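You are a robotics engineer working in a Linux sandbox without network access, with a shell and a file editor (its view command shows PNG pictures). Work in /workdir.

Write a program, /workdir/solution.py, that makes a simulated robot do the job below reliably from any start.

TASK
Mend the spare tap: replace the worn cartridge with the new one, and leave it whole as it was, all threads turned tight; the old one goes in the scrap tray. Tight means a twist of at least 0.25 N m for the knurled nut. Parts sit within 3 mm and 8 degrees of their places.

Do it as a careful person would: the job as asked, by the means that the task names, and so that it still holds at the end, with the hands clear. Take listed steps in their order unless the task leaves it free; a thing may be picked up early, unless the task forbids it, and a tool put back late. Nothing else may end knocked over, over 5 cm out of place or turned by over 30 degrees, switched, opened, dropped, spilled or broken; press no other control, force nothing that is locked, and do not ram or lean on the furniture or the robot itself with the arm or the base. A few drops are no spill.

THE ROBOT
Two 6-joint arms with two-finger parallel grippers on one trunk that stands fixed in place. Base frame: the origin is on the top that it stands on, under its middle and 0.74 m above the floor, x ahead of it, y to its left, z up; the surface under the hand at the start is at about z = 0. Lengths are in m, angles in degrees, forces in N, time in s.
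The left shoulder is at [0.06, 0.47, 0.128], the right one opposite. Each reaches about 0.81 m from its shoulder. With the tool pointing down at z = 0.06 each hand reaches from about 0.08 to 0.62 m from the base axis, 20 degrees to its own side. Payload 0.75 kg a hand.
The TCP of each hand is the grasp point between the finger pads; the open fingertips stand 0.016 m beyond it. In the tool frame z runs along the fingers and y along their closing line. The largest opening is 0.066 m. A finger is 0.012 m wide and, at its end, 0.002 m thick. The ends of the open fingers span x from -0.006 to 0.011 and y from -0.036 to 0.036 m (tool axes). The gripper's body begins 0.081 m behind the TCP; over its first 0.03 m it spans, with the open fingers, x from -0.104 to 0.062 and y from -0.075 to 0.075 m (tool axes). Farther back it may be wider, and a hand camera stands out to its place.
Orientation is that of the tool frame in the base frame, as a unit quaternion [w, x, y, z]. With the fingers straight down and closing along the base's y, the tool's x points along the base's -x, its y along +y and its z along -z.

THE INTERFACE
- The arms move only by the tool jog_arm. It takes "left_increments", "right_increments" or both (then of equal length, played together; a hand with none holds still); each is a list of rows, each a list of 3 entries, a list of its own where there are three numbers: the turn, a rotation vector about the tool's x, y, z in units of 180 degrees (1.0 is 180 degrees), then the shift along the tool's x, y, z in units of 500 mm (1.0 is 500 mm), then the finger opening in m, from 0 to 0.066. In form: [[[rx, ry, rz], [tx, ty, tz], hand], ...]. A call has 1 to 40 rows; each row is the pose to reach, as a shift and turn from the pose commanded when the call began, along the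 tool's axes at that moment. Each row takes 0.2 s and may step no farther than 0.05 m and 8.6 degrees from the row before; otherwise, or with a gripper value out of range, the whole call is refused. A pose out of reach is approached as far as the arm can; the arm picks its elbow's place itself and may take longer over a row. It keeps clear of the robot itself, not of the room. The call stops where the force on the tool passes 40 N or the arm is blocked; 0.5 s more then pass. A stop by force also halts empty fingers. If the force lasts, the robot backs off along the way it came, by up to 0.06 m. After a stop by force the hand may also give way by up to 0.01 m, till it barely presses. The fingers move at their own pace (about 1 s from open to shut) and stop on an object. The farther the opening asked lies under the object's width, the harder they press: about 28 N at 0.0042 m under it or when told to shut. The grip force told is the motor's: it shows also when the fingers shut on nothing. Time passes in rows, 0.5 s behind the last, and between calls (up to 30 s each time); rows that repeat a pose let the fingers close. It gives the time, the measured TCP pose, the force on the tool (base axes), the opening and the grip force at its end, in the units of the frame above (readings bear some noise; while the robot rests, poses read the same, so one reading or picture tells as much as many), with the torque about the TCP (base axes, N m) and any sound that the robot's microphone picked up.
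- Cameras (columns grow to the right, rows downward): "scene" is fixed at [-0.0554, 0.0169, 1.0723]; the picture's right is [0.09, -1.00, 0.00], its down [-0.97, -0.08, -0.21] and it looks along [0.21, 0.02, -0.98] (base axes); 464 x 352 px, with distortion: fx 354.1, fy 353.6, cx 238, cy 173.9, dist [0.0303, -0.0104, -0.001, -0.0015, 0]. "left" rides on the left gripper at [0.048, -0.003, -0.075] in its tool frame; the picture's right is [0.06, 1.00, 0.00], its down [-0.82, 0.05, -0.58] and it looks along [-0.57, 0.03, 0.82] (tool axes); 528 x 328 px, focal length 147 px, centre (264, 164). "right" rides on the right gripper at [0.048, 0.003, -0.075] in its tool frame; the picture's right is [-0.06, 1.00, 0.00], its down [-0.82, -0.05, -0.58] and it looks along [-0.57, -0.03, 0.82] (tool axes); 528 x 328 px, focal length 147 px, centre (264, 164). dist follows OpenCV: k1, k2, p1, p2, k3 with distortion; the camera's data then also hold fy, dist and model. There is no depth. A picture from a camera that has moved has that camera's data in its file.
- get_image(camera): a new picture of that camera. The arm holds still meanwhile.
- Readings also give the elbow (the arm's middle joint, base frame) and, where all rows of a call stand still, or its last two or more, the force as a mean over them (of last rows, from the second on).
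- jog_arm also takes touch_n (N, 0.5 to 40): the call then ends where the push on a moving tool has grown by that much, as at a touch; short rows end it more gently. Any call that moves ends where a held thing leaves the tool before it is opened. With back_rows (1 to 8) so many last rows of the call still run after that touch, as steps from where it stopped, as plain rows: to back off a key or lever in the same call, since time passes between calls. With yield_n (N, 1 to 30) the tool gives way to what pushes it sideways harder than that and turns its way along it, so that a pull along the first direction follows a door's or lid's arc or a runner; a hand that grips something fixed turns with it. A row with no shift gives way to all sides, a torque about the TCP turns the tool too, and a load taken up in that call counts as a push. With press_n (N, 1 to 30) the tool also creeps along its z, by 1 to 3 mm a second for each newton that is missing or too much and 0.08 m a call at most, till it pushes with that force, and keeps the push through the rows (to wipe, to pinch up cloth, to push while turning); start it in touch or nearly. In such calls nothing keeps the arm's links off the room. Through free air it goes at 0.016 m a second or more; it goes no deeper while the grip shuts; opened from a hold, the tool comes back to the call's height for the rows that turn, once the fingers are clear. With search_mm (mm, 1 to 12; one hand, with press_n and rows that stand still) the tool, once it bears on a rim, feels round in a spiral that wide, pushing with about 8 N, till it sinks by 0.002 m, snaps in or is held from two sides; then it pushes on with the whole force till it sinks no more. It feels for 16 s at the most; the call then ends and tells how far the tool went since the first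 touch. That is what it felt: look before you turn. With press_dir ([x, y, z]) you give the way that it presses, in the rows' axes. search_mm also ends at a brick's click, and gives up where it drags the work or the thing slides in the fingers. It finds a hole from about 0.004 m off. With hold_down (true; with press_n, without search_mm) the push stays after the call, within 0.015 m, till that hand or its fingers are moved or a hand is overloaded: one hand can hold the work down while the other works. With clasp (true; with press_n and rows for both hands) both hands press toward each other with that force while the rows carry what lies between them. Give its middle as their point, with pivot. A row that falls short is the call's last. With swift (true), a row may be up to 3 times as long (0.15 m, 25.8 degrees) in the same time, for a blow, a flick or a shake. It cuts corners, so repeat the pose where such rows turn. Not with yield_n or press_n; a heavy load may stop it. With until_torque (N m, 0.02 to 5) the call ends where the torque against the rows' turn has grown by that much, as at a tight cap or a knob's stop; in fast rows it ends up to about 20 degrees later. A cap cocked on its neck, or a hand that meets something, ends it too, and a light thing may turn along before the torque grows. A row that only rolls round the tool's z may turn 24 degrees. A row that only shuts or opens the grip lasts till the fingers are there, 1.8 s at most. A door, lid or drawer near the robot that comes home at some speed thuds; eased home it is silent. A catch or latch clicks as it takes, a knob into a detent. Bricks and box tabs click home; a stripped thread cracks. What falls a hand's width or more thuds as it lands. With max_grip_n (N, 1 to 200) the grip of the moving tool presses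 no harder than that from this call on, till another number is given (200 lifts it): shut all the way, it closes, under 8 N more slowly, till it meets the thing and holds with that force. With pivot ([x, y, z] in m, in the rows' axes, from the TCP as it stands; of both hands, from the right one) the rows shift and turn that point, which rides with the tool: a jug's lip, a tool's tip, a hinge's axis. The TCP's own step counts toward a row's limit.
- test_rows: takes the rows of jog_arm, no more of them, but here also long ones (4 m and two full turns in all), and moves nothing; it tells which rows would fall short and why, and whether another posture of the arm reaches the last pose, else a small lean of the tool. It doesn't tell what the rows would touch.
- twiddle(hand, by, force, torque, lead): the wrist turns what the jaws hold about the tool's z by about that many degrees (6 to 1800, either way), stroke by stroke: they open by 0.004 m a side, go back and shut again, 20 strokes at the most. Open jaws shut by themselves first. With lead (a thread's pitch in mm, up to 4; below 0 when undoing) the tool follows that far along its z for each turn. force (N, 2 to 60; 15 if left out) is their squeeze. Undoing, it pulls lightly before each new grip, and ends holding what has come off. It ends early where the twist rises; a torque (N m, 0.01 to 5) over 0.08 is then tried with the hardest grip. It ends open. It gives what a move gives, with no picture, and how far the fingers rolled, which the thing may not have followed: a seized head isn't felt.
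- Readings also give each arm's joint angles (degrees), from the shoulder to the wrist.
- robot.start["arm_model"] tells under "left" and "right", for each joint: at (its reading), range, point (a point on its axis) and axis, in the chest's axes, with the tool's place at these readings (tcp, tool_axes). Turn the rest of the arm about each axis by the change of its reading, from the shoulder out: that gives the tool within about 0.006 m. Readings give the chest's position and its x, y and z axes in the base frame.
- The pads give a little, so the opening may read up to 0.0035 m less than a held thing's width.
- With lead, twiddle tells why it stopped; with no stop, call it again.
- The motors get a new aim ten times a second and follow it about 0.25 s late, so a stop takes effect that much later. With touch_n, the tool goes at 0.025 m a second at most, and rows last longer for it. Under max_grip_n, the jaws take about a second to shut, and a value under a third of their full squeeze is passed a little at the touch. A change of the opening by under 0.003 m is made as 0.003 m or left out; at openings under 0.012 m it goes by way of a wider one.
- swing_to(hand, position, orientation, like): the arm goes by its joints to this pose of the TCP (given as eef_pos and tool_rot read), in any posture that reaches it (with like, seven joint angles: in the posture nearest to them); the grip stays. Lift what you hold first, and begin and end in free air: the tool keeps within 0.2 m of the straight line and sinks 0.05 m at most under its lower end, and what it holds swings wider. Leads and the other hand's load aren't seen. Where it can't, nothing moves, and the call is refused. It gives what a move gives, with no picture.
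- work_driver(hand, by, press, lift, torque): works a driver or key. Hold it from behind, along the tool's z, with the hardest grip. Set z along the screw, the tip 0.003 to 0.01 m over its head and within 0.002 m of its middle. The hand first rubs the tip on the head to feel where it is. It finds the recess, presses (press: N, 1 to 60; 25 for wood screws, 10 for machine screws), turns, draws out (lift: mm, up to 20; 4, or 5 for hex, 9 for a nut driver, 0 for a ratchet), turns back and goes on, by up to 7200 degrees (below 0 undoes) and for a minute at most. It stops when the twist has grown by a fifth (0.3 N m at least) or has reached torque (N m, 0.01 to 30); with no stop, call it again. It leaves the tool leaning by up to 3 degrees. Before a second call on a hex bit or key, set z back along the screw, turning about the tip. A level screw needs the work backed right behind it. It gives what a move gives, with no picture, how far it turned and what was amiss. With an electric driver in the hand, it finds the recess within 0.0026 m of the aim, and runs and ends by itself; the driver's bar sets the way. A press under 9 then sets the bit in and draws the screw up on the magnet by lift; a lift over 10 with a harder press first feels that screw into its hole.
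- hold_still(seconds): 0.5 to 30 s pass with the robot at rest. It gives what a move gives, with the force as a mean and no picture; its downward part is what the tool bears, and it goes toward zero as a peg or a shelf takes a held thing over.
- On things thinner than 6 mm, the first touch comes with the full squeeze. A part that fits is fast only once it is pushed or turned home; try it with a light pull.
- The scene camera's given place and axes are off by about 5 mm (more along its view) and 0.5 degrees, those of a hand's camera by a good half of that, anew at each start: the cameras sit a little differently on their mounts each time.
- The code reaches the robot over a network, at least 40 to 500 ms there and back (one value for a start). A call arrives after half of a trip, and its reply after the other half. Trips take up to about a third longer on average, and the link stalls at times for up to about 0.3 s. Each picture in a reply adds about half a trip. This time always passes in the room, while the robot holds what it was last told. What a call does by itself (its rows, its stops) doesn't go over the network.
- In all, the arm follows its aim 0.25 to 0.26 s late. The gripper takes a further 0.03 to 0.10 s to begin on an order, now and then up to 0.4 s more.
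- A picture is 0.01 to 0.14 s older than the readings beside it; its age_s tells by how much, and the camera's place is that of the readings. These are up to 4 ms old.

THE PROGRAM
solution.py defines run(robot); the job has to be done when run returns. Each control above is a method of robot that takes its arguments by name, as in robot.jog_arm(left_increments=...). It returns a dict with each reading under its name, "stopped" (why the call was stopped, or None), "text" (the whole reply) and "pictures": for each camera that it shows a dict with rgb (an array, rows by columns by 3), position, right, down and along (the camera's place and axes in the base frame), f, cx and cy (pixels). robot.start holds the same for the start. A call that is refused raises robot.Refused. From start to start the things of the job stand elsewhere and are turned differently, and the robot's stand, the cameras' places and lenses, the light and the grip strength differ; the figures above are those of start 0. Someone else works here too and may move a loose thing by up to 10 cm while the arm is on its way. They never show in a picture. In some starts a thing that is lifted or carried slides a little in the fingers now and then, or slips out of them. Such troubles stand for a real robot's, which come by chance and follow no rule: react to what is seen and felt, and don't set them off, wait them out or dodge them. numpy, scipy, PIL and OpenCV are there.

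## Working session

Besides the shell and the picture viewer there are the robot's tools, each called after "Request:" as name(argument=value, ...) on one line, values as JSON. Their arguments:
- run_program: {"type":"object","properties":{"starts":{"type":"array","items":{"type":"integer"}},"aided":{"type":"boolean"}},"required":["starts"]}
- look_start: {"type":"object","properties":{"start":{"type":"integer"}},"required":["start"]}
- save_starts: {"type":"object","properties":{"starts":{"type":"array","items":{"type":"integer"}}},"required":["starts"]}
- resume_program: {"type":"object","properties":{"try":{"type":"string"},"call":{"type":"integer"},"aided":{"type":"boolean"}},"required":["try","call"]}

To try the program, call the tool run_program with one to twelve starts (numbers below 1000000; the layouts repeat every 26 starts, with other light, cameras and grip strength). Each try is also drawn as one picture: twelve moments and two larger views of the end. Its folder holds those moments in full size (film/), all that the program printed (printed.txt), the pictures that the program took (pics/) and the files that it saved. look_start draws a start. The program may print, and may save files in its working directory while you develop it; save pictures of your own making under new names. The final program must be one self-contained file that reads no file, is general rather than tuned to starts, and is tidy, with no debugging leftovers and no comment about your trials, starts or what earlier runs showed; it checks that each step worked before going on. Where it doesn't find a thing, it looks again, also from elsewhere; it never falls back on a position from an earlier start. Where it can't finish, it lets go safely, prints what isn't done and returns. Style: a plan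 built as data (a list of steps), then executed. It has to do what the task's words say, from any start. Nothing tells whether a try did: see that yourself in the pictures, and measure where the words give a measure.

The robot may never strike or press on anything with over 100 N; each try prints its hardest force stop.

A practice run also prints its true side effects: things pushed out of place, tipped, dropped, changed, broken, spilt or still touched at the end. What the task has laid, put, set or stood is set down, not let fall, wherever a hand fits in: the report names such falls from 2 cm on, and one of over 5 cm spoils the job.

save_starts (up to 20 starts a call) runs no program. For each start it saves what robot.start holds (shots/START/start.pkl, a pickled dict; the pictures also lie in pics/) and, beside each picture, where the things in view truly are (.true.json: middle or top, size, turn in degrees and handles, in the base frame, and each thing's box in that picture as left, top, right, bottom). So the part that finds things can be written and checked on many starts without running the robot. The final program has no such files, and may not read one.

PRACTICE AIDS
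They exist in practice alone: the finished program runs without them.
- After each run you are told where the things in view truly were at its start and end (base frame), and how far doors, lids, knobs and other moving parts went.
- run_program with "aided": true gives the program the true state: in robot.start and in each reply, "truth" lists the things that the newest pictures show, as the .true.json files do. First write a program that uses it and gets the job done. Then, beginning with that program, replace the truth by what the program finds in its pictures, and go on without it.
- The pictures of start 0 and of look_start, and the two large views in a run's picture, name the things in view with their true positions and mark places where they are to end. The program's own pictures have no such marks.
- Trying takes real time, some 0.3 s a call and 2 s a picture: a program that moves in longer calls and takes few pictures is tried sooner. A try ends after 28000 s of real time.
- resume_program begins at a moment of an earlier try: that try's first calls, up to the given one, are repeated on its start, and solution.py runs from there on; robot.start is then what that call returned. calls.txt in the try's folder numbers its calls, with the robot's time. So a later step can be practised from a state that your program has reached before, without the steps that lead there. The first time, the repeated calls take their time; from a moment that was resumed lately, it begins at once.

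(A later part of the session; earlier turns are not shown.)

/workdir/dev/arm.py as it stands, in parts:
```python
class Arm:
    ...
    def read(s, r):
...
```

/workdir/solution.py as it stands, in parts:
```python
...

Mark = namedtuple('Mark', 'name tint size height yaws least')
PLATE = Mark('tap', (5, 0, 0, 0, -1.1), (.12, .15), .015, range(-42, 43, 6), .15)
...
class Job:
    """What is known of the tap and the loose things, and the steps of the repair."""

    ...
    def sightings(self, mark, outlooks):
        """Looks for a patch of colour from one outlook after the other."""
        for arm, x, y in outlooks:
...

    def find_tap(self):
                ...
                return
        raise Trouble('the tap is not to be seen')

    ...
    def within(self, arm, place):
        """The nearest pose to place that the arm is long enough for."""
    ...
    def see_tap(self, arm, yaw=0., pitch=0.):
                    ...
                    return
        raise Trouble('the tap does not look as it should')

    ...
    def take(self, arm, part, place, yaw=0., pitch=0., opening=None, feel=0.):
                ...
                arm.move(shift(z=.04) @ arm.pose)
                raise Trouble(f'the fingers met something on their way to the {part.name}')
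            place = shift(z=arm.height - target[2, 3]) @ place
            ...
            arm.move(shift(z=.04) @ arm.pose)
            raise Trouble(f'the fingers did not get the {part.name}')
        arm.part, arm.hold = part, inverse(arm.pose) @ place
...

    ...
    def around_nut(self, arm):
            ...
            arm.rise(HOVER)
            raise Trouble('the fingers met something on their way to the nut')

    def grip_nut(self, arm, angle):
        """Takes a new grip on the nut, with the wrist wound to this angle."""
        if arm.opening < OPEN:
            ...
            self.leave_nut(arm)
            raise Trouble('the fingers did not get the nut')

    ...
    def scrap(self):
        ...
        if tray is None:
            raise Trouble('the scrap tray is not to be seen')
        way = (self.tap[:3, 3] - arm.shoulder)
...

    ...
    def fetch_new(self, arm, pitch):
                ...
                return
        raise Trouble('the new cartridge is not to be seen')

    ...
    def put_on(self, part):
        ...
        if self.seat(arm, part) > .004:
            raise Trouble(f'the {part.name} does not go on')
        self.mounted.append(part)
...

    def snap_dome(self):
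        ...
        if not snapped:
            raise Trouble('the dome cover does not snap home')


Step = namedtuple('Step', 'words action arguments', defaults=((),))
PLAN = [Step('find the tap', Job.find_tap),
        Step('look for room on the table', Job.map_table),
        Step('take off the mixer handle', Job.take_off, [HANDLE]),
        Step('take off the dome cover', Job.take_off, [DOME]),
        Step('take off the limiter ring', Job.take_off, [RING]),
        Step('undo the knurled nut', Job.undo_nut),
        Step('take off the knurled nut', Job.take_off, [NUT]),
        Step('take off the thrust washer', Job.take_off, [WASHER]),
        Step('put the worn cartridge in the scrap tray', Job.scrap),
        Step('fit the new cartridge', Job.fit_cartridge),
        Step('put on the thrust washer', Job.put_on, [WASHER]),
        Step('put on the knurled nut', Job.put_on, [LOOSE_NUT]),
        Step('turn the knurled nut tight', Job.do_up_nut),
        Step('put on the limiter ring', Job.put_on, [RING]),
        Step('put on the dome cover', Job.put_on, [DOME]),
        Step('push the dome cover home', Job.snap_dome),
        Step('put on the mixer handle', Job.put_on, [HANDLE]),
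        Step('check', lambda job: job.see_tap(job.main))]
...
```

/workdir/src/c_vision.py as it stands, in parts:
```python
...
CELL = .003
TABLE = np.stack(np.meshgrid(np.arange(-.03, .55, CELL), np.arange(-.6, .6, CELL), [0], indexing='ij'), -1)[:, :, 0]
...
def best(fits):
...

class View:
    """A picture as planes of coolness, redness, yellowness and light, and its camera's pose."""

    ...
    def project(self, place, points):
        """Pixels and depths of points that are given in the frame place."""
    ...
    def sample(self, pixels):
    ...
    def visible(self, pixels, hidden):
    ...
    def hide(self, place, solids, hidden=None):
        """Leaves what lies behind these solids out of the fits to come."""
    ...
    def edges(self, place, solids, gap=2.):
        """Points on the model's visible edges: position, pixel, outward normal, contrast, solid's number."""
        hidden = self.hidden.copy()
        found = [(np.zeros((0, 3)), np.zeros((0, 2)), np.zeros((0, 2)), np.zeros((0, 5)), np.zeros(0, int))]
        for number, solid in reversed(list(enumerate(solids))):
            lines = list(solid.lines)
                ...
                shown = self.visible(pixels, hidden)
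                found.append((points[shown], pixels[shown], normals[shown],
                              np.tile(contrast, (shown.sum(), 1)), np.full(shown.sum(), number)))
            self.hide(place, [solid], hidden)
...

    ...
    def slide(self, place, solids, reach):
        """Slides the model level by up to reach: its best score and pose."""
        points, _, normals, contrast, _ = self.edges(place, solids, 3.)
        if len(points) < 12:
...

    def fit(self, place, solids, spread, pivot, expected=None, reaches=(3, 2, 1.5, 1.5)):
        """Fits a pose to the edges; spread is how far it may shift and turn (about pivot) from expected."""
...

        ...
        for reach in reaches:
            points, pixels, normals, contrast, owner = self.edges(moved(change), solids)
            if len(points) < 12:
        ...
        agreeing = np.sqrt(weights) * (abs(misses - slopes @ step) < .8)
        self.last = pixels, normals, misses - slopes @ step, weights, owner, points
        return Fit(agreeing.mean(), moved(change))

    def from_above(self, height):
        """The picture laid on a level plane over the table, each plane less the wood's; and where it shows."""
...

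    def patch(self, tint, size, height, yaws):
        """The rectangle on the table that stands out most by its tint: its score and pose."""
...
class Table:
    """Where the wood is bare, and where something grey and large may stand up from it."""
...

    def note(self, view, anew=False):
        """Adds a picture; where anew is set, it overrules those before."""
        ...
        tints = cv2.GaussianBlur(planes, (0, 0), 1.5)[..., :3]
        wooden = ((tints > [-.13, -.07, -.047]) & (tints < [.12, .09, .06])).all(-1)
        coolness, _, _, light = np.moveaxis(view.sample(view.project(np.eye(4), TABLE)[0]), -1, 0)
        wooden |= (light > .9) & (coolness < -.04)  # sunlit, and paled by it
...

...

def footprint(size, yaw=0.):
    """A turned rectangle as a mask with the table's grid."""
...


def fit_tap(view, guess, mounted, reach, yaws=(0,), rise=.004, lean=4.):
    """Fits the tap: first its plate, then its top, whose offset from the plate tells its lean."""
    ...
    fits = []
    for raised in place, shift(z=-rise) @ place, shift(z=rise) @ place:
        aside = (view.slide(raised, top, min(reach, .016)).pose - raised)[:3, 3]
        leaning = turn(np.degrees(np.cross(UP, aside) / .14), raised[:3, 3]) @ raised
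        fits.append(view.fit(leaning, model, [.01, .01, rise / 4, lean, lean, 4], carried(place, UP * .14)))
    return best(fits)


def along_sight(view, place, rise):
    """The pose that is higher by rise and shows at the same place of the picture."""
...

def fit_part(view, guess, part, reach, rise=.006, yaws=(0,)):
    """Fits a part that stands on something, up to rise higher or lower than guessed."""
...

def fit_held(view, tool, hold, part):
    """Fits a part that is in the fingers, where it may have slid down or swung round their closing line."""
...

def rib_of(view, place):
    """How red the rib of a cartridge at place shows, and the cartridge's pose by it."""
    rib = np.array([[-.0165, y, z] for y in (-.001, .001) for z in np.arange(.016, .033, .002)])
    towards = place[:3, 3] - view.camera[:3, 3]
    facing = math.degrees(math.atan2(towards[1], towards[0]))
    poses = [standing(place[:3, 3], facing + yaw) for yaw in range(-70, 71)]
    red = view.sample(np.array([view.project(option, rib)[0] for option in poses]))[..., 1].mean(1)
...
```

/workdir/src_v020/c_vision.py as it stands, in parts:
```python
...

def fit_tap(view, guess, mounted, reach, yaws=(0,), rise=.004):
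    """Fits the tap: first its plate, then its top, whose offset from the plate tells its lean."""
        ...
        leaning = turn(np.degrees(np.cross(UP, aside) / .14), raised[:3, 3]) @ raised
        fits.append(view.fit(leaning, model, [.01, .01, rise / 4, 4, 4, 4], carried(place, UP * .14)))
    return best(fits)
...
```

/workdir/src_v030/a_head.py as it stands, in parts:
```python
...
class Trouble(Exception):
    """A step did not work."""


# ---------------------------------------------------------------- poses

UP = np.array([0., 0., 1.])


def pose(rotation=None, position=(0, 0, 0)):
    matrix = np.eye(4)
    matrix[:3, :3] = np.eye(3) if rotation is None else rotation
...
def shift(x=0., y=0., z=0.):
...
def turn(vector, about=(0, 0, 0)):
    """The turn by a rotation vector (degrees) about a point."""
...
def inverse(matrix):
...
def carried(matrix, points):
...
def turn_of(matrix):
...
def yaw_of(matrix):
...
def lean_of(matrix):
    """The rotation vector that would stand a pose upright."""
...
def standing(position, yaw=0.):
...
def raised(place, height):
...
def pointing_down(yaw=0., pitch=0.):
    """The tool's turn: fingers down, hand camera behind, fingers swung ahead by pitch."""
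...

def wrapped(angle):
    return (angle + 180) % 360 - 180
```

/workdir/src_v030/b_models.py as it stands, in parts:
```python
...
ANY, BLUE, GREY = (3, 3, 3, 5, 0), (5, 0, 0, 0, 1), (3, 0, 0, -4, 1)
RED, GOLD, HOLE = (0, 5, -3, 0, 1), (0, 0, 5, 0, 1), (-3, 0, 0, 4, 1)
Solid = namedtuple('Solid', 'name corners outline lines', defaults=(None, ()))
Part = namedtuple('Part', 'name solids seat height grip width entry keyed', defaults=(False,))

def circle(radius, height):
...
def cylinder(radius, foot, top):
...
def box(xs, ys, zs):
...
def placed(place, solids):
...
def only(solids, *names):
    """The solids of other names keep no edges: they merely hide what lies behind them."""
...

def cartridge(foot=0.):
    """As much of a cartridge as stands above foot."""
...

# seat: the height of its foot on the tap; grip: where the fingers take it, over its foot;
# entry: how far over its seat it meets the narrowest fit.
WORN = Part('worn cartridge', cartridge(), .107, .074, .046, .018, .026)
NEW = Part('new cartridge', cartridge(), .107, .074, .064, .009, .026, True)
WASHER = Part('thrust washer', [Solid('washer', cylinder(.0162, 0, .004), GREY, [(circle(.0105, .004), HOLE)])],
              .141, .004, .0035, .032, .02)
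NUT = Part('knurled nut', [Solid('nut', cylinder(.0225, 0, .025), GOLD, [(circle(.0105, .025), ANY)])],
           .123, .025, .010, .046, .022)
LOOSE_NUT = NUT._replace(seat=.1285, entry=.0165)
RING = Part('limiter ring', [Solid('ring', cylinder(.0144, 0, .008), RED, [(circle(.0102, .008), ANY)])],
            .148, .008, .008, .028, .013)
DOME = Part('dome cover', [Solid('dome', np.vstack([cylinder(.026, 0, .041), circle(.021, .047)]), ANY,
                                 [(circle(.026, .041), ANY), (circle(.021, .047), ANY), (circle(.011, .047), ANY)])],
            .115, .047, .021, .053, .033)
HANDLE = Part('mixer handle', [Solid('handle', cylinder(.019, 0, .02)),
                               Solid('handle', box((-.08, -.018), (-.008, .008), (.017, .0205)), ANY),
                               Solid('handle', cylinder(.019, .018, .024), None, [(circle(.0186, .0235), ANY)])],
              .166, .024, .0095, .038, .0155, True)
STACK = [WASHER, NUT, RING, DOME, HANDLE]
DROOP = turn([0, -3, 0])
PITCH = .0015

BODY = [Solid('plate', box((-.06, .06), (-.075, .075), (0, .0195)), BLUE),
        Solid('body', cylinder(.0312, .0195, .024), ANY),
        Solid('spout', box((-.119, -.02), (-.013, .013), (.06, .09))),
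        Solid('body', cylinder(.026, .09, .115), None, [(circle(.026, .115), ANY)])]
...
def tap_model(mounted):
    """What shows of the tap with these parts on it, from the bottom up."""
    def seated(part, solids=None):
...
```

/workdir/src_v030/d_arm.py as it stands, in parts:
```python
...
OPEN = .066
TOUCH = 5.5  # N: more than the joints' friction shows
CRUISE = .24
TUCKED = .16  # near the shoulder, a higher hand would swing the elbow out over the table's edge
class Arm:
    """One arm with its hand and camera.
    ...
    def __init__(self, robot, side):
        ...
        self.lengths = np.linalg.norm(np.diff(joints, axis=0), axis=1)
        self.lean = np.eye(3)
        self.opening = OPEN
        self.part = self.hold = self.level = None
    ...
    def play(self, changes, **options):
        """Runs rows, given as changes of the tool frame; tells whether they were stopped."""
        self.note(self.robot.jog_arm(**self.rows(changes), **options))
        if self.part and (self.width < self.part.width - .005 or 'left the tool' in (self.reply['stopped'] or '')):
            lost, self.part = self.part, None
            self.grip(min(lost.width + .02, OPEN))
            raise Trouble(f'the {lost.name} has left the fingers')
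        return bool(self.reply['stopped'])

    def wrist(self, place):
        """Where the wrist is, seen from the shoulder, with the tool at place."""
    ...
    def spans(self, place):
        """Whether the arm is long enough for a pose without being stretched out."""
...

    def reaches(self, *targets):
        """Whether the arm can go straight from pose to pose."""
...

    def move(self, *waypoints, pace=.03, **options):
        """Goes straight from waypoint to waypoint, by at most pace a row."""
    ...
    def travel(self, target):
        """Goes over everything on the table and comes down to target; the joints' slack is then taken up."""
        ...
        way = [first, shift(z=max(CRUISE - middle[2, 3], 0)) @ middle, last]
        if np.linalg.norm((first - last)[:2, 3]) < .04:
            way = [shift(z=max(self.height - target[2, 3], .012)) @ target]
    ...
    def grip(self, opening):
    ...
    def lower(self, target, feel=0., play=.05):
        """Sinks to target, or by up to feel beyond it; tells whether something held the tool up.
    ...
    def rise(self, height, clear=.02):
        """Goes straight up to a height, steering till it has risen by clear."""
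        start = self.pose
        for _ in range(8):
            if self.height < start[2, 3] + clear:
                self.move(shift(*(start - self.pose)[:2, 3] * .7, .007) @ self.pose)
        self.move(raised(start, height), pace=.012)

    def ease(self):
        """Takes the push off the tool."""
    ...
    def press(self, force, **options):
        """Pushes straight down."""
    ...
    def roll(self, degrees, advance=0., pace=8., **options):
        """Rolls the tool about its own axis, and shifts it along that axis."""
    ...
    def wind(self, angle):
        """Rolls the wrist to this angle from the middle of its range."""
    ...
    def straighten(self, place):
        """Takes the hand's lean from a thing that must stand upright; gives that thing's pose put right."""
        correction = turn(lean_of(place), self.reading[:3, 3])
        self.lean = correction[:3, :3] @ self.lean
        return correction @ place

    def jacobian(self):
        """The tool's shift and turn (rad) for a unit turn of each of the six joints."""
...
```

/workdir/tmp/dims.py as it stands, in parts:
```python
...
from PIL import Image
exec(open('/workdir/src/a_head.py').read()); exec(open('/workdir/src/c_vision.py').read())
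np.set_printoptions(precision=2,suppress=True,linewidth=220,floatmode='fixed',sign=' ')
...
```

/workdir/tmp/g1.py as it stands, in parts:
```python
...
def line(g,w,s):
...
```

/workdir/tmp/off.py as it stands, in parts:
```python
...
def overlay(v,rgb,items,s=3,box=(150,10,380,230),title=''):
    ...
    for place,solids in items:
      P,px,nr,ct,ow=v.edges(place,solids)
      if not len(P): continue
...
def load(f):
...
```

View /workdir/runs/030_start58/film.png

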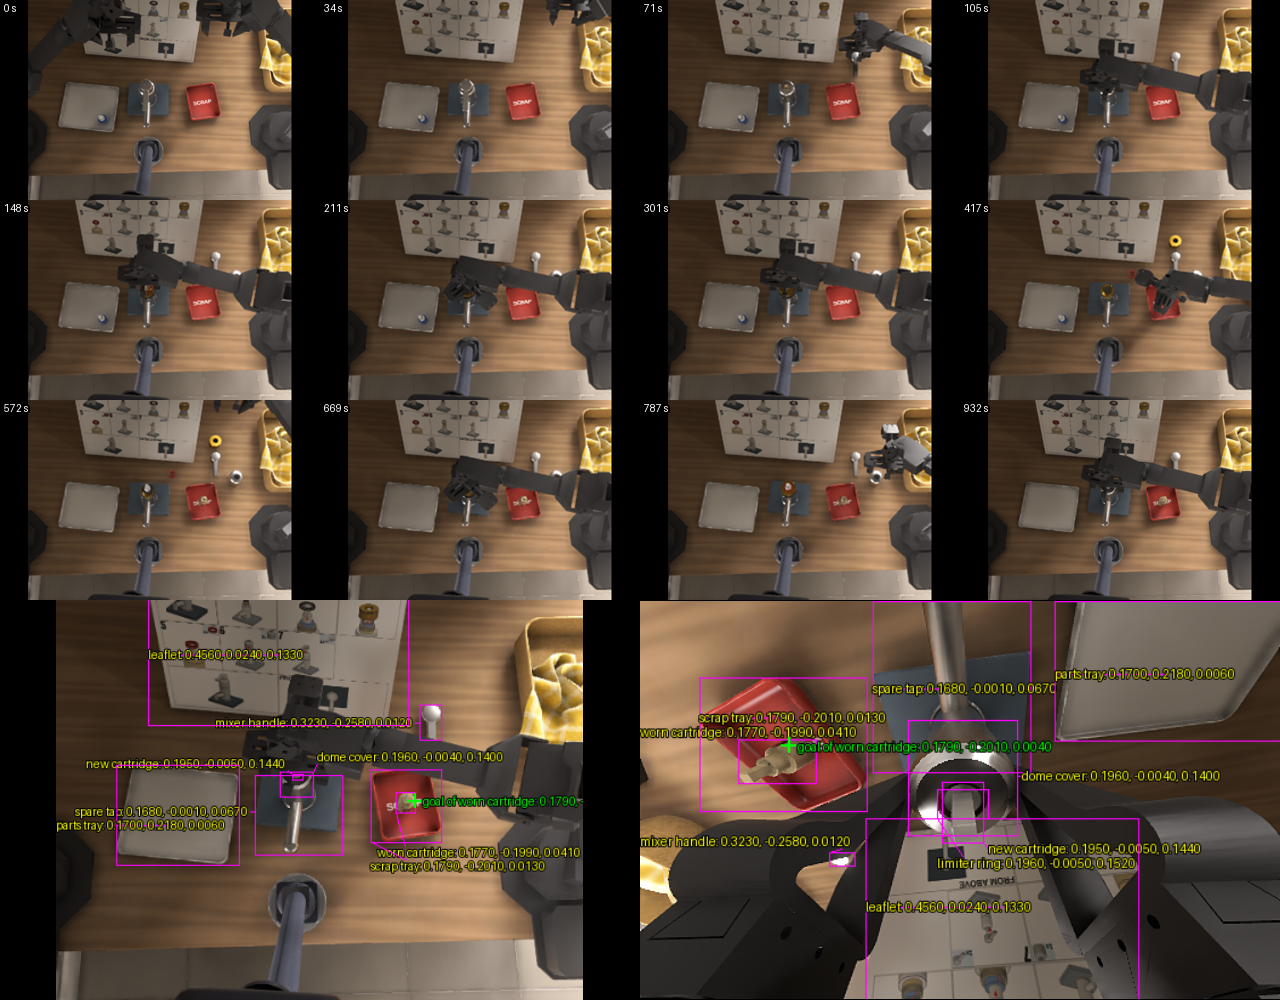

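```bash
cd /workdir; grep -E "look|==" runs/030_start58/log.txt | sed -E 's/; .*//' | awk '{k=$0; sub(/^ *#[0-9]+/,"",k); if(k!=p) print; p=k}' | cut -c1-70 | awk '/==/{s=$0;next}{if($0!~/tap/)next; k=$0; sub(/^ *#[0-9]+/,"",k); if(k!=p){print $0, "|", s}; p=k}'; ./lg 030_start58 tap,nut 490 532 | cut -c1-190; for s in 50 52 55 56 60; do awk '/step 3 /,/step 4 /' runs/030_start$s/log.txt | grep -A9 fit_held | grep -o "F \[[^]]*\]" | awk '{printf "%s ", $4}'; echo; done
```

```text
  #5 look tap [163, 1, 67] y-92.0 t0 | == step 0 at call 0: find the tap
  #196 look tap [165, 1, 67] y-94.0 t0 | == step 6 at call 193: take off the knurled nut
  #529 look tap [168, -1, 67] y-97.0 t0 | == step 13 at call 526: put on the limiter ring
 #490 632s r [189.6 3.2 147.5] yaw -0.3 lean [-0.0 0.1] F [1.4, 5.7, 1.6] Tz 0.01 w 65.8 g 0.0
 #491 634s r [189.9 3.4 146.0] yaw -0.3 lean [-0.0 0.1] F [2.0, 5.1, 1.0] Tz -0.02 w 65.8 g 0.0
 #492 634s r [189.6 2.3 143.0] yaw -0.3 lean [0.1 0.1] F [1.8, 3.2, 0.6] Tz 0.02 w 65.8 g 0.1
 #493 637s r [190.0 1.1 142.5] yaw -136.1 lean [0.5 0.3] F [-0.5, -0.7, -1.4] Tz -0.05 w 65.8 g 0.1
 #494 639s r [188.4 1.7 143.1] yaw -135.5 lean [0.4 0.1] F [0.9, 1.7, 0.0] Tz 0.04 w 45.5 g 32.8
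 #495 648s r [193.5 -1.7 142.4] yaw -75.5 lean [0.8 0.2] F [1.3, -1.6, 0.8] Tz 0.07 w 45.5 g 32.8 {'until_torque': 0.12}
 #496 650s r [190.1 1.0 142.5] yaw -75.5 lean [0.3 0.3] F [0.3, 2.3, 0.0] Tz -0.01 w 65.5 g 0.0
 #497 653s r [190.0 1.9 144.1] yaw -136.2 lean [0.1 0.4] F [0.8, 1.7, -0.4] Tz -0.01 w 65.5 g 0.0
 #498 655s r [193.3 0.4 144.0] yaw -136.1 lean [0.2 0.6] F [2.2, 2.4, 1.0] Tz -0.04 w 45.8 g 32.6
 #499 664s r [193.1 0.7 143.5] yaw -75.2 lean [0.2 0.5] F [2.1, 2.3, -0.7] Tz 0.09 w 45.5 g 32.4 {'until_torque': 0.12}
 #500 665s r [189.7 2.3 143.2] yaw -75.6 lean [-0.1 0.5] F [0.5, 5.5, 1.0] Tz -0.01 w 65.5 g 0.0
 #501 669s r [189.3 2.3 144.2] yaw -135.5 lean [0.0 0.5] F [-0.5, -1.2, -0.9] Tz 0.0 w 65.5 g 0.1
 #502 670s r [193.4 0.6 143.9] yaw -135.8 lean [0.1 0.6] F [0.5, -2.1, 1.0] Tz -0.07 w 46.0 g 32.0
 #503 679s r [193.0 1.3 143.1] yaw -75.0 lean [-0.0 0.6] F [1.0, -0.7, -0.5] Tz 0.06 w 45.8 g 31.4 {'until_torque': 0.12}
 #504 681s r [191.1 1.4 143.4] yaw -75.0 lean [-0.1 0.3] F [-0.9, -2.3, -0.5] Tz 0.0 w 65.8 g 0.1
 #505 684s r [190.1 1.8 143.1] yaw -136.3 lean [-0.1 0.4] F [-1.1, -1.0, -1.4] Tz 0.02 w 65.8 g 0.0
 #506 686s r [193.7 0.7 143.1] yaw -136.3 lean [0.1 0.6] F [0.9, -1.0, 0.2] Tz 0.02 w 46.2 g 32.8
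 #507 695s r [193.1 1.1 142.4] yaw -75.5 lean [-0.1 0.5] F [1.2, 0.1, -0.1] Tz 0.03 w 46.0 g 32.5 {'until_torque': 0.12}
 #508 696s r [190.0 2.0 142.4] yaw -75.5 lean [-0.1 0.5] F [-0.8, 0.1, 0.3] Tz 0.01 w 66.0 g 0.0
 #509 700s r [189.9 2.1 141.9] yaw -135.7 lean [-0.1 0.4] F [0.0, -0.3, -0.2] Tz 0.0 w 66.0 g 0.1
 #510 702s r [193.8 0.6 142.2] yaw -136.0 lean [0.1 0.6] F [0.5, -4.7, -0.3] Tz 0.02 w 46.2 g 33.1
 #511 710s r [192.4 0.6 141.2] yaw -37.0 lean [0.0 0.5] F [-2.5, -2.7, -0.2] Tz -0.21 w 46.2 g 32.7 {'until_torque': 0.12} ['stopped in row 35 (right hand): the torque grew by the amount ask
 #512 711s r [192.6 0.6 141.2] yaw -35.4 lean [0.1 0.6] F [-1.1, -2.0, -0.8] Tz -0.04 w 66.0 g 0.1
 #513 714s r [192.7 0.9 142.1] yaw 134.5 lean [-0.1 0.5] F [0.6, 2.4, 0.8] Tz -0.01 w 66.0 g 0.1
 #514 715s r [192.4 0.8 142.0] yaw 134.7 lean [0.1 0.6] F [-0.8, -3.6, -0.8] Tz -0.02 w 45.8 g 33.0
 #515 717s r [192.2 1.2 142.0] yaw 133.3 lean [-0.1 0.5] F [0.0, 3.5, 3.9] Tz 0.19 w 45.8 g 32.4
 #516 718s r [192.2 1.2 142.0] yaw 130.6 lean [-0.0 0.6] F [-0.1, -0.1, -0.4] Tz 0.23 w 45.8 g 32.2
 #517 719s r [192.3 1.1 142.0] yaw 128.3 lean [0.1 0.5] F [0.2, -1.2, -0.4] Tz 0.26 w 45.5 g 31.9
 #518 720s r [192.3 1.3 141.9] yaw 125.4 lean [-0.1 0.7] F [2.1, 4.0, 5.9] Tz 0.35 w 45.5 g 31.8
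 #519 721s r [192.3 1.3 141.9] yaw 123.1 lean [-0.1 0.7] F [1.5, 1.8, 0.8] Tz 0.45 w 45.5 g 31.6
 #520 722s r [192.0 1.0 141.8] yaw 119.8 lean [0.0 0.6] F [0.3, 1.9, 0.0] Tz 0.0 w 65.5 g 0.1
 #521 724s r [192.1 0.2 140.2] yaw 74.8 lean [0.1 0.5] F [0.9, 1.7, 1.0] Tz -0.01 w 65.5 g 0.0
 #522 725s r [191.7 -0.1 145.0] yaw 74.7 lean [0.4 0.5] F [0.1, -2.7, -1.6] Tz 0.01 w 65.5 g 0.1
 #523 726s r [191.8 -0.2 150.5] yaw 74.7 lean [0.4 0.5] F [-0.6, -1.5, -2.3] Tz 0.02 w 65.5 g 0.1
 #524 727s r [192.4 0.1 158.2] yaw 74.6 lean [0.4 0.5] F [-1.4, -2.4, -1.7] Tz -0.02 w 65.5 g 0.0
 #525 728s r [192.6 0.5 165.8] yaw 74.6 lean [0.4 0.5] F [-0.8, -2.8, -1.9] Tz 0.05 w 65.5 g 0.1
 #526 730s r [191.5 -1.5 232.9] yaw 74.5 lean [-0.4 0.8] F [-1.1, -5.2, -2.2] Tz -0.01 w 65.5 g 0.0
== step 13 at call 526: put on the limiter ring
 #527 732s r [191.2 3.9 240.4] yaw 0.1 lean [-0.1 0.1] F [-0.9, -3.9, -1.8] Tz -0.01 w 65.5 g 0.1
 #528 733s r [190.9 5.5 224.6] yaw -0.7 lean [0.7 -0.4] F [-0.2, 1.9, 0.9] Tz 0.01 w 65.5 g 0.1
 #529 look tap [168, -1, 67] y-97.0 t0; nut [197, -4, 135] y-61.0 t0
 fit_tap 0.84 [193.4 0.1 -1.7] yaw -3.7 lean [-0.1 0.0] top [193.4 -0.2 148.3] armlean [-0.9 0.1]
 #530 736s r [294.4 -87.2 232.3] yaw -0.3 lean [0.3 -0.6] F [3.1, 4.8, 2.0] Tz 0.0 w 45.5 g 0.0
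 #531 737s r [294.4 -87.1 132.3] yaw 0.0 lean [-1.1 0.4] F [0.6, 1.3, 0.7] Tz 0.02 w 45.5 g 0.1
 #532 look tap [168, -1, 67] y-97.0 t0
 fit_part 0.89 [290.5 -87.4 -0.4] yaw 0.0 lean [-0.1 -0.0]
-2.7] -3.8] -2.1] -2.6] -2.8] -2.0] -3.8] 0.5] 0.6] 
-1.8] -3.9] -2.5] -2.9] -2.9] -3.0] -3.7] -0.4] 0.9] 
-2.3] -2.3] -2.5] -2.2] -2.2] -2.4] -3.4] 1.7] 0.9] 
-3.1] -3.7] -2.9] -2.3] -3.1] -3.6] -2.5] 0.2] 1.6] 
-3.1] -3.5] -1.7] -2.0] -2.5] -2.7] -2.7] 1.6] 1.3] 
```

```bash
cd /workdir; export OMP_NUM_THREADS=1 OPENBLAS_NUM_THREADS=1; cat > tmp/p4.py <<'E'
exec(open('/workdir/tmp/p3.py').read().split("def one")[0])
import collections
res=collections.defaultdict(list)
for d,n in jobs(30):
    v=load(d+'/v%03d.pkl'%n); D=v.d; st=D['state']; arm=st[D['side']]; part=PARTS[arm['part']]
    T={t['name']:t for t in D['truth'] if 'centre' in t}
    if T[part.name]['tilt']>6 or d.endswith('53'): continue
    y=np.radians(T['spare tap']['yaw']+90); u=np.array([np.cos(y),np.sin(y),0]); ax=np.array([*T['spare tap']['centre'][:2],0])+.03*u
    tr=(np.array(T[part.name]['centre'])-ax+(u*.001 if part is NEW else 0))
    R=D['pose']; yw=yaw_of(R@inverse(pointing_down())); Q=turn(-UP*yw)[:3,:3]
    guess=raised(R@arm['hold'],st['tap'][2,3]+tr[2]-part.height/2)
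    hid=v.hidden.copy(); v.hide(guess,part.solids); tp=fit_tap(v,st['tap'],[PARTS[m] for m in st['mounted']],.006,rise=.0002,lean=1); v.hidden=hid
    start=v.slide(guess,part.solids,.006).pose
    for lean in .3,1.,2.:
        h=v.fit(start,part.solids,[.002,.002,.0003,lean,lean,3 if part.keyed else .01],carried(start,UP*part.grip),reaches=(2,1.5,1.5))
        e=Q@(carried(h.pose,UP*part.height/2)-carried(tp.pose,UP*.15)+UP*.15-tr)*1000
        res[part.name,lean].append([*e[:2],h.support,(Q@lean_of(h.pose))[1]])
for k in sorted(res): r=np.array(res[k]); print(k,len(r),'mean',r.mean(0),'sd',r.std(0))
E
python3 tmp/p4.py
cat > tmp/p5.py <<'E'
exec(open('/workdir/tmp/p3.py').read().split("def one")[0])
import collections
# support of the top part's edges when it is there, and of the next part's when it is not
res=collections.defaultdict(list); ORDER=[NEW,WASHER,NUT,RING,DOME,HANDLE]
for d in sorted(glob.glob('/workdir/runs/030_start*')):
    F=pickle.load(open(d+'/fits.pkl','rb'))
    for f in F:
        if f[1]!='fit_tap' or f[3]<.55: continue
        v=load(d+'/v%03d.pkl'%f[0]); st=v.d['state']
        if st[v.d['side']]['part']: continue
        m=[PARTS[x] for x in st['mounted']]
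        for tag,mm in ('there',m),('absent',m+ORDER[len(m):len(m)+1]):
            if not mm or (tag=='absent' and len(m)==6): continue
            s=only(tap_model(mm),mm[-1].solids[0].name)
            res[mm[-1].solids[0].name,tag].append(v.fit(f[2],s,[.0005]*3+[.1,.1,3],carried(f[2],UP*.15),reaches=(2,1.5)).support)
for k in sorted(res): print(k,len(res[k]),np.percentile(res[k],[0,10,50,90,100]))
E
python3 tmp/p5.py
```

```text
('dome cover', 0.3) 4 mean [-1.24  0.51  0.59  0.16] sd [ 2.45  0.70  0.01  0.18]
('dome cover', 1.0) 4 mean [-1.25  0.33  0.60  0.24] sd [ 2.42  0.73  0.01  0.46]
('dome cover', 2.0) 4 mean [-1.36  0.25  0.60  0.08] sd [ 2.30  0.78  0.01  0.84]
('knurled nut', 0.3) 4 mean [ 0.71  0.62  0.68  0.53] sd [ 0.70  0.55  0.06  0.21]
('knurled nut', 1.0) 4 mean [ 0.80  0.58  0.70  1.08] sd [ 0.69  0.56  0.07  0.23]
('knurled nut', 2.0) 4 mean [ 0.83  0.54  0.73  1.37] sd [ 0.67  0.57  0.08  0.44]
('limiter ring', 0.3) 2 mean [ 0.50  0.74  0.81  0.38] sd [ 0.50  0.23  0.07  0.11]
('limiter ring', 1.0) 2 mean [ 0.51  0.78  0.81  0.43] sd [ 0.49  0.26  0.07  0.02]
('limiter ring', 2.0) 2 mean [ 0.52  0.83  0.82  0.55] sd [ 0.46  0.27  0.07  0.13]
('new cartridge', 0.3) 9 mean [ 0.74  0.87  0.79 -0.34] sd [ 1.43  0.71  0.05  0.41]
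('new cartridge', 1.0) 9 mean [ 0.69  0.91  0.83 -0.17] sd [ 1.44  0.70  0.04  0.68]
('new cartridge', 2.0) 9 mean [ 0.67  0.92  0.83 -0.10] sd [ 1.46  0.69  0.04  0.86]
('thrust washer', 0.3) 22 mean [ 0.97 -0.02  0.69  0.02] sd [ 0.49  0.54  0.09  0.39]
('thrust washer', 1.0) 22 mean [ 0.98 -0.02  0.69  0.33] sd [ 0.48  0.54  0.09  0.57]
('thrust washer', 2.0) 22 mean [ 1.03 -0.02  0.72  0.96] sd [ 0.46  0.55  0.06  1.20]
('cartridge', 'absent') 8 [ 0.32  0.35  0.41  0.53  0.56]
('cartridge', 'there') 18 [ 0.63  0.65  0.74  0.81  0.87]
('dome', 'absent') 14 [ 0.23  0.24  0.28  0.29  0.30]
('dome', 'there') 12 [ 0.74  0.79  0.84  0.87  0.91]
('handle', 'absent') 12 [ 0.09  0.22  0.26  0.35  0.36]
('handle', 'there') 36 [ 0.63  0.67  0.73  0.78  0.88]
('nut', 'absent') 12 [ 0.10  0.13  0.21  0.28  0.38]
('nut', 'there') 24 [ 0.69  0.70  0.74  0.82  0.88]
('ring', 'absent') 24 [ 0.01  0.02  0.03  0.07  0.12]
('ring', 'there') 14 [ 0.63  0.79  0.97  1.00  1.00]
('washer', 'absent') 18 [ 0.18  0.24  0.49  0.67  0.84]
('washer', 'there') 12 [ 0.47  0.56  0.74  0.85  0.92]
```

```bash
cd /workdir; export OMP_NUM_THREADS=1 OPENBLAS_NUM_THREADS=1; cat > tmp/p6.py <<'E'
exec(open('/workdir/tmp/p3.py').read().split("def one")[0])
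ims=[]
for d,n in jobs(30):
    v=load(d+'/v%03d.pkl'%n); D=v.d; st=D['state']; arm=st[D['side']]; part=PARTS[arm['part']]
    T={t['name']:t for t in D['truth'] if 'centre' in t}
    if part is not DOME or T[part.name]['tilt']>6: continue
    guess=raised(D['pose']@arm['hold'],st['tap'][2,3]+T[part.name]['centre'][2]-part.height/2)
    start=v.slide(guess,part.solids,.006).pose
    h=v.fit(start,part.solids,[.002,.002,.0003,1,1,.01],carried(start,UP*part.grip),reaches=(2,1.5,1.5))
    ims.append(overlay(v,v.rgb,[(h.pose,part.solids)],3,(200,80,330,210),'%s %d'%(d[-2:],n)))
for s,n in (55,366),(56,371),(52,437),(51,462),(50,0):
    d=f'/workdir/runs/030_start{s}'
    for f in sorted(glob.glob(d+'/v*.pkl')):
        v=load(f); st=v.d['state']
        if st and int(f[-7:-4])>=n and len(st['mounted']) in (1,2) and not st[v.d['side']]['part'] and abs(v.tool[2,3]-.228)<.015 and np.linalg.norm((v.tool-st['tap'])[:2,3])<.02:
            ims.append(overlay(v,v.rgb,[],6,(232,75,297,140),'%s %s %s'%(s,f[-7:-4],st['mounted'][-1]))); break
grid(ims[:8],4)
E
python3 tmp/p6.py
```

```text
(no output)
```

View /workdir/tmp/a.png

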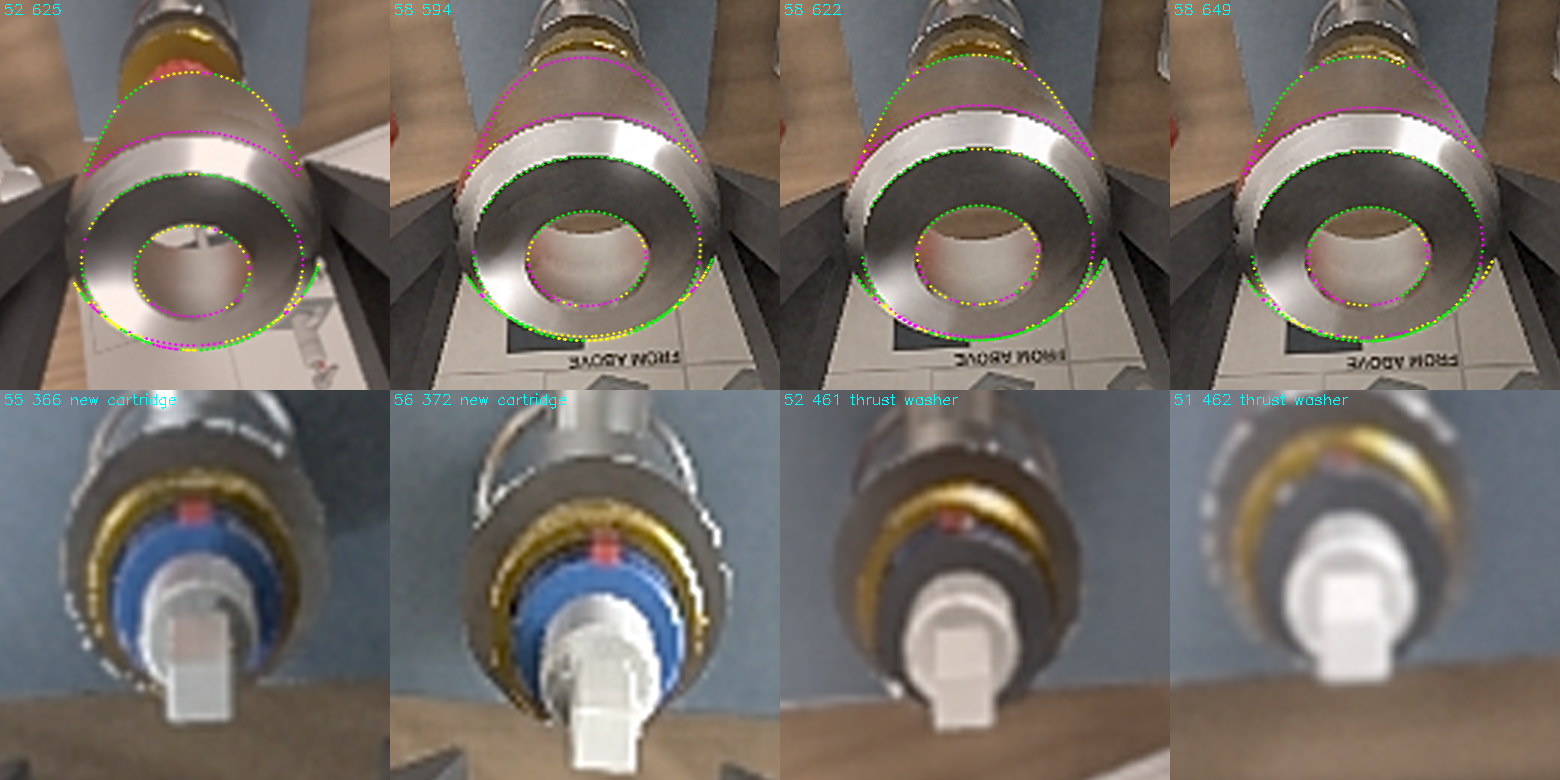

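```bash
cd /workdir; export OMP_NUM_THREADS=1 OPENBLAS_NUM_THREADS=1; cat > tmp/p7.py <<'E'
exec(open('/workdir/tmp/p3.py').read().split("def one")[0])
import collections
V=collections.defaultdict(list); seen=set()
for d in sorted(glob.glob('/workdir/runs/030_start*')):
    for f in pickle.load(open(d+'/fits.pkl','rb')):
        if f[1]=='fit_held':
            v=load(d+'/v%03d.pkl'%f[0]); arm=v.d['state'][v.d['side']]; part=PARTS[arm['part']]
            k=(d,part.name,len(v.d['state']['mounted']),round(v.tool[2,3],1))
            if k in seen or part in (NEW,WORN): continue
            seen.add(k); h=fit_held(v,v.tool,arm['hold'],part); V[part.name].append((v,h.pose))
M={'dome cover':(lambda a,b,c,r:[Solid('dome', np.vstack([cylinder(r, 0, a), circle(b, .047)]), ANY,[(circle(r, a), ANY), (circle(b, .047), ANY), (circle(c, .047), ANY)])],[.041,.021,.011,.026]),
'knurled nut':(lambda r,c,h:[Solid('nut', cylinder(r, 0, h), GOLD, [(circle(c, h), ANY)])],[.0225,.0105,.025]),
'thrust washer':(lambda r,c,h:[Solid('washer', cylinder(r, 0, h), GREY, [(circle(c, h), HOLE)])],[.0162,.0105,.004]),
'limiter ring':(lambda r,c,h:[Solid('ring', cylinder(r, 0, h), RED, [(circle(c, h), ANY)])],[.0144,.0102,.008]),
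'mixer handle':(lambda r,a,w,l,z:[Solid('handle', cylinder(.019, 0, .02)),Solid('handle', box((-l, -.018), (-w, w), (z-.0035, z)), ANY),Solid('handle', cylinder(.019, .018, .024), None, [(circle(r, a), ANY)])],[.0186,.0235,.008,.08,.0205])}
for name,(make,p) in M.items():
    L=V[name][:16]; part=PARTS[name]
    def run(p): return [v.fit(P,make(*p),[.002,.002,.002,1,1,3 if part.keyed else .01],carried(P,UP*part.grip),reaches=(2,1.5)) for v,P in L]
    def score(p): return np.mean([f.support for f in run(p)])
    s=s0=score(p); p=np.array(p)
    for step in .0006,.0003:
        for k in range(len(p)):
            for sg in 1,-1:
                for _ in range(4):
                    q=p.copy(); q[k]+=sg*step; t=score(q)
                    if t<=s+.002: break
                    p,s=q,t
    print(name,len(L),'%.2f -> %.2f'%(s0,s),p*1000,flush=True)
E
time python3 tmp/p7.py; python3 - <<'E'
import pickle,glob
seen={}
for f in sorted(glob.glob('/workdir/runs/030_start58/v*.pkl')):
    for t in pickle.load(open(f,'rb'))['truth']:
        if 'size' in t: seen.setdefault(t['name'],t['size'])
print(seen)
E
```

```text
dome cover 16 0.60 -> 0.65 [ 42.20  21.30  11.00  26.00]
knurled nut 16 0.64 -> 0.65 [ 22.80  10.50  25.00]
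thrust washer 16 0.63 -> 0.64 [ 16.80  10.50   4.00]
limiter ring 14 0.72 -> 0.72 [ 14.40  10.20   8.60]
mixer handle 12 0.85 -> 0.85 [ 18.60  23.50   8.00  80.00  20.50]
{'spare tap': [0.15, 0.179, 0.133], 'new cartridge': [0.03, 0.032, 0.074], 'mixer handle': [0.038, 0.099, 0.024], 'dome cover': [0.053, 0.053, 0.047], 'scrap tray': [0.104, 0.124], 'leaflet': [0.42, 0.193, 0.265], 'parts tray': [0.2, 0.17, 0.012], 'linen basket': [0.23, 0.32, 0.065], 'limiter ring': [0.028, 0.028, 0.008], 'worn cartridge': [0.03, 0.032, 0.074], 'knurled nut': [0.046, 0.046, 0.025], 'thrust washer': [0.032, 0.032, 0.004]}
real	0m19.363s
user	0m18.894s
sys	0m0.430s
```

```bash
cd /workdir; export OMP_NUM_THREADS=1 OPENBLAS_NUM_THREADS=1; python3 - <<'E'
def sub(f,*pairs):
    s=open(f).read()
    for a,b in pairs:
        assert s.count(a)==1,(f,a,s.count(a)); s=s.replace(a,b)
    open(f,'w').write(s)
sub('src/a_head.py',('''    """A step did not work."""
''','''    """A step did not work."""


class Slip(Trouble):
    """A part has left the fingers, at about this place."""

    def __init__(self, part, place):
        super().__init__(f'the {part.name} has left the fingers')
        self.part, self.place = part, place
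'''),('''def wrapped(angle):
''','''def apart(first, second):
    """The level distance of two poses."""
    return np.linalg.norm((first - second)[:2, 3])


def bearing(start, end):
    return math.degrees(math.atan2(end[1] - start[1], end[0] - start[0]))


def wrapped(angle):
'''))
s=open('src/b_models.py').read()
a=s.index('# seat: the height'); b=s.index('STACK = ')
s=s[:a]+'''# seat: the height of its foot on the tap; grip: where the fingers take it, over its foot;
# entry: how far over its seat it meets the narrowest fit; slack: how far over it it counts as home.
WORN = Part('worn cartridge', cartridge(), .107, .074, .046, .018, .026, .007)
NEW = Part('new cartridge', cartridge(), .107, .074, .064, .009, .026, .007, True)
WASHER = Part('thrust washer', [Solid('washer', cylinder(.0165, 0, .004), GREY, [(circle(.0105, .004), HOLE)])],
              .141, .004, .0035, .032, .02, .005)
NUT = Part('knurled nut', [Solid('nut', cylinder(.0227, 0, .025), GOLD, [(circle(.0105, .025), ANY)])],
           .123, .025, .010, .046, .022, .003)
LOOSE_NUT = NUT._replace(seat=.1285, entry=.0165)
RING = Part('limiter ring', [Solid('ring', cylinder(.0144, 0, .008), RED, [(circle(.0102, .008), ANY)])],
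            .148, .008, .008, .028, .013, .004)
DOME = Part('dome cover', [Solid('dome', np.vstack([cylinder(.026, 0, .042), circle(.0213, .047)]), ANY,
                                 [(circle(.026, .042), ANY), (circle(.0213, .047), ANY), (circle(.011, .047), ANY)])],
            .115, .047, .021, .053, .033, .006)
HANDLE = Part('mixer handle', [Solid('handle', cylinder(.019, 0, .02)),
                               Solid('handle', box((-.08, -.018), (-.008, .008), (.017, .0205)), ANY),
                               Solid('handle', cylinder(.019, .018, .024), None, [(circle(.0186, .0235), ANY)])],
              .166, .024, .0095, .038, .0155, .003, True)
'''+s[b:]
s=s.replace("'name solids seat height grip width entry keyed'","'name solids seat height grip width entry slack keyed'")
s=s.replace("STACK = [WASHER, NUT, RING, DOME, HANDLE]\n","STACK = [WASHER, NUT, RING, DOME, HANDLE]\nPARTS = {part.name: part for part in [WORN, NEW] + STACK}\n")
s=s.replace('''def cartridge(foot=0.):''','''def hand(opening):
    """Points that outline the fingers and the gripper's body, in the tool frame."""
    xs, ys = np.linspace(-.104, .07, 13), np.linspace(-.075, .075, 11)
    blades = [box((-.006, .011), (-opening / 2 - flare, opening / 2 + flare), (z,))
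              for z, flare in ((.016, .002), (-.002, .01), (-.02, .018), (-.045, .03))]
    return np.vstack([box(xs, ys, (-.078, -.11, -.14))] + blades)


def cartridge(foot=0.):''')
open('src/b_models.py','w').write(s)

s=open('src/c_vision.py').read()
s=s.replace("        self.last = pixels, normals, misses - slopes @ step, weights, owner, points\n","")
s=s.replace('''"""Points on the model's visible edges: position, pixel, outward normal, contrast, solid's number."""''','''"""Points on the model's visible edges: position, pixel, outward normal and contrast."""''')
s=s.replace("np.zeros((0, 5)), np.zeros(0, int))]","np.zeros((0, 5)))]").replace("for number, solid in reversed(list(enumerate(solids))):","for solid in reversed(solids):")
s=s.replace('''                found.append((points[shown], pixels[shown], normals[shown],
                              np.tile(contrast, (shown.sum(), 1)), np.full(shown.sum(), number)))''','''                found.append((points[shown], pixels[shown], normals[shown], np.tile(contrast, (shown.sum(), 1))))''')
s=s.replace("points, _, normals, contrast, _ = self.edges","points, _, normals, contrast = self.edges").replace("points, pixels, normals, contrast, owner = self.edges","points, pixels, normals, contrast = self.edges")
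s=s.replace('''    def from_above(self, height):''','''    def tints(self, points):
        """The colours that show at those of the points which are in sight."""
        pixels = self.project(np.eye(4), points)[0]
        return self.sample(pixels)[self.visible(pixels, self.hidden), :3]

    def from_above(self, height):''')
s=s.replace('''        wooden = ((tints > [-.13, -.07, -.047]) & (tints < [.12, .09, .06])).all(-1)
''','''        wooden = alike(tints)
''').replace('''class View:''','''def alike(difference):
    """Whether two colours differ by no more than grain and shade do."""
    return ((difference > [-.13, -.07, -.047]) & (difference < [.12, .09, .06])).all(-1)


def cells_of(points):
    return np.rint((points - TABLE[0, 0])[:, :2] / CELL).astype(np.int32)


class View:''')
a=s.index('    def note(self, view, anew'); b=s.index('def footprint')
s=s[:a]+'''    def note(self, view):
        planes, shown = view.from_above(0)
        tints = cv2.GaussianBlur(planes, (0, 0), 1.5)[..., :3]
        coolness, _, _, light = np.moveaxis(view.sample(view.project(np.eye(4), TABLE)[0]), -1, 0)
        sunlit = (light > .9) & (coolness < -.04)
        self.bare |= shown & (alike(tints) | sunlit)
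        self.grey |= shown & (tints[..., 1] < .03) & (tints[..., 2] < -.047)

    def block(self, place):
        """Takes a place out of use."""
        self.bare &= np.linalg.norm((TABLE - place[:3, 3])[..., :2], axis=-1) > .025

    def tall(self, tap):
        """Where something large stands behind the tap."""
        behind = self.grey & ~self.bare & (TABLE[..., 0] > tap[0, 3] + .08)
        return cv2.morphologyEx(behind.astype(np.uint8), cv2.MORPH_OPEN, np.ones((12, 12)))

    def room(self, part, tap, things, margin):
        """Where the part could stand with room for the fingers and the gripper's body."""
        free = self.bare.astype(np.uint8)
        for place, solids in things:
            for solid in placed(place, solids):
                cv2.fillConvexPoly(free, cv2.convexHull(cells_of(solid.corners)[:, ::-1].copy()), 0)
        ahead, aside = (np.add([.016, .027], max(part.width, .03) / 2 + margin) / CELL).astype(int)
        behind = int((.095 + margin) / CELL) if part is HANDLE else ahead
        free = cv2.erode(free, np.ones((behind + ahead, 2 * aside)), anchor=(aside, behind))
        offset = TABLE - tap[:3, 3]
        shadowed = cv2.dilate(self.tall(tap), np.ones((17, 63)), anchor=(31, 0))
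        return (free > shadowed) & (np.linalg.norm(offset, axis=-1) > .135) & (offset[..., 0] > -.03)

    def spot(self, arm, part, tap, things):
        """The place to park a part, on the arm's side of the tap and near to it; None if there is none."""
        out = np.linalg.norm((TABLE - arm.shoulder)[..., :2], axis=-1)
        aside = TABLE[..., 1] * arm.outward
        handy = (out > .25) & (out < .5) & (TABLE[..., 0] < .46) & (aside < .43) & (aside > tap[1, 3] * arm.outward)
        for margin in .008, .003, -.003:
            spots = TABLE[handy & self.room(part, tap, things, margin)]
            if len(spots):
                return shift(*spots[np.argmin(np.linalg.norm(spots - tap[:3, 3], axis=1))])
        return None


'''+s[b:]
s=s.replace("view.slide(raised, top, min(reach, .016)).pose - raised","view.slide(start, top, min(reach, .016)).pose - start").replace("for raised in place, shift(z=-rise) @ place, shift(z=rise) @ place:","for start in place, shift(z=-rise) @ place, shift(z=rise) @ place:").replace("raised[:3, 3]) @ raised","start[:3, 3]) @ start")
s=s.replace("def fit_tap(view, guess, mounted, reach, yaws=(0,), rise=.004, lean=4.):","def fit_tap(view, guess, mounted, reach, yaws=(0,), rise=.004):").replace("[.01, .01, rise / 4, lean, lean, 4]","[.01, .01, rise / 4, 4, 4, 4]")
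a=s.index('def fit_part'); b=s.index('def rib_of')
s=s[:a]+'''def fit_near(view, guesses, part, reach, lean):
    """Slides a part's model from each guess, and fits those that come out best."""
    starts = sorted((view.slide(guess, part.solids, reach) for guess in guesses), key=lambda fit: -fit.support)
    spread = [.003, .003, .002 if len(guesses) > 1 else .0003, lean, lean, 4 if part.keyed else .01]
    return best(view.fit(place, part.solids, spread, carried(place, UP * part.height / 2), reaches=(2, 1.5, 1.5))
                for _, place in starts[:4])


def fit_loose(view, guess, part, reach, yaws=(0,)):
    """Fits a part that stands free, some millimetres higher or lower than guessed."""
    return fit_near(view, [along_sight(view, guess, rise) @ turn(UP * yaw)
                           for rise in (-.006, -.003, 0, .003, .006) for yaw in yaws], part, reach, 1.5)


def fit_hanging(view, seat, part):
    """Fits a part that has fallen on to the tap."""
    tilts = [(0, 0, 0), (12, 0, 0), (-12, 0, 0), (0, 12, 0), (0, -12, 0)]
    return fit_near(view, [seat @ shift(z=rise) @ turn(tilt) for rise in np.arange(0, part.entry + .006, .004)
                           for tilt in tilts], part, .004, 4.)


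def fit_held(view, tool, hold, part):
    """Fits a part that is in the fingers: as it was taken, or slid down or swung round their closing line."""
    guess = tool @ hold
    pivot = carried(tool, UP * .009)
    firm = fit_near(view, [guess], part, .005, .3)
    moved = fit_near(view, [shift(z=-slid) @ turn(tool[:3, 1] * swing, pivot) @ guess
                            for slid in np.arange(-.006, .02, .003) for swing in (-12, -6, 0, 6, 12)], part, .005, 2.)
    change = moved.pose @ inverse(firm.pose)
    far = abs((moved.pose - firm.pose)[2, 3]) > .004 or np.linalg.norm(turn_of(change)[:2]) > 8
    return moved if part is NEW or far and moved.support > firm.support + .08 else firm


def likely_places(view, centre, part, floor):
    """Where round centre a part may stand, the likeliest first; floor gives the height of the ground."""
    span = np.arange(-.15, .151, .05)
    tiles = [shift(x, y) @ centre for x in span for y in span]
    yaws = range(0, 360, 15) if part is HANDLE else (0,)
    starts = [best(view.slide(standing([*tile[:2, 3], height], yaw), part.solids, .027) for yaw in yaws)
              for tile in tiles for height in floor(tile, .03)]
    fits = [fit_near(view, [place], part, .003, 1.) for _, place in sorted(starts, key=lambda fit: -fit.support)[:10]]
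    return sorted(fits, key=lambda fit: -fit.support)


'''+s[b:]
s=s.replace('''    towards = place[:3, 3] - view.camera[:3, 3]
    facing = math.degrees(math.atan2(towards[1], towards[0]))
''','''    facing = bearing(view.camera[:3, 3], place[:3, 3])
''')
open('src/c_vision.py','w').write(s.rstrip('\n')+'\n\n\n')

s=open('src/d_arm.py').read()
s=s[:s.index('    def jacobian')].rstrip('\n')+'\n\n\n'
a=s.index('    def reaches'); b=s.index('    def move(')
s=s[:a]+'''    def within(self, place):
        """The nearest pose to place that the arm is long enough for."""
        while not self.spans(place):
            place = shift(*-.01 * self.wrist(place)[:2]) @ place
        return place

'''+s[b:]
open('src/d_arm.py','w').write(s)
sub('src/d_arm.py',('''        if self.part and (self.width < self.part.width - .005 or 'left the tool' in (self.reply['stopped'] or '')):
            lost, self.part = self.part, None
            self.grip(min(lost.width + .02, OPEN))
            raise Trouble(f'the {lost.name} has left the fingers')
        return bool(self.reply['stopped'])
''','''        stopped = self.reply['stopped'] or ''
        if self.part and self.reply[f'{self.side}_grip_force'] < 5:
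            self.note(self.robot.hold_still(seconds=1))
        if self.part and (self.width < self.part.width - .005 or 'left the tool' in stopped):
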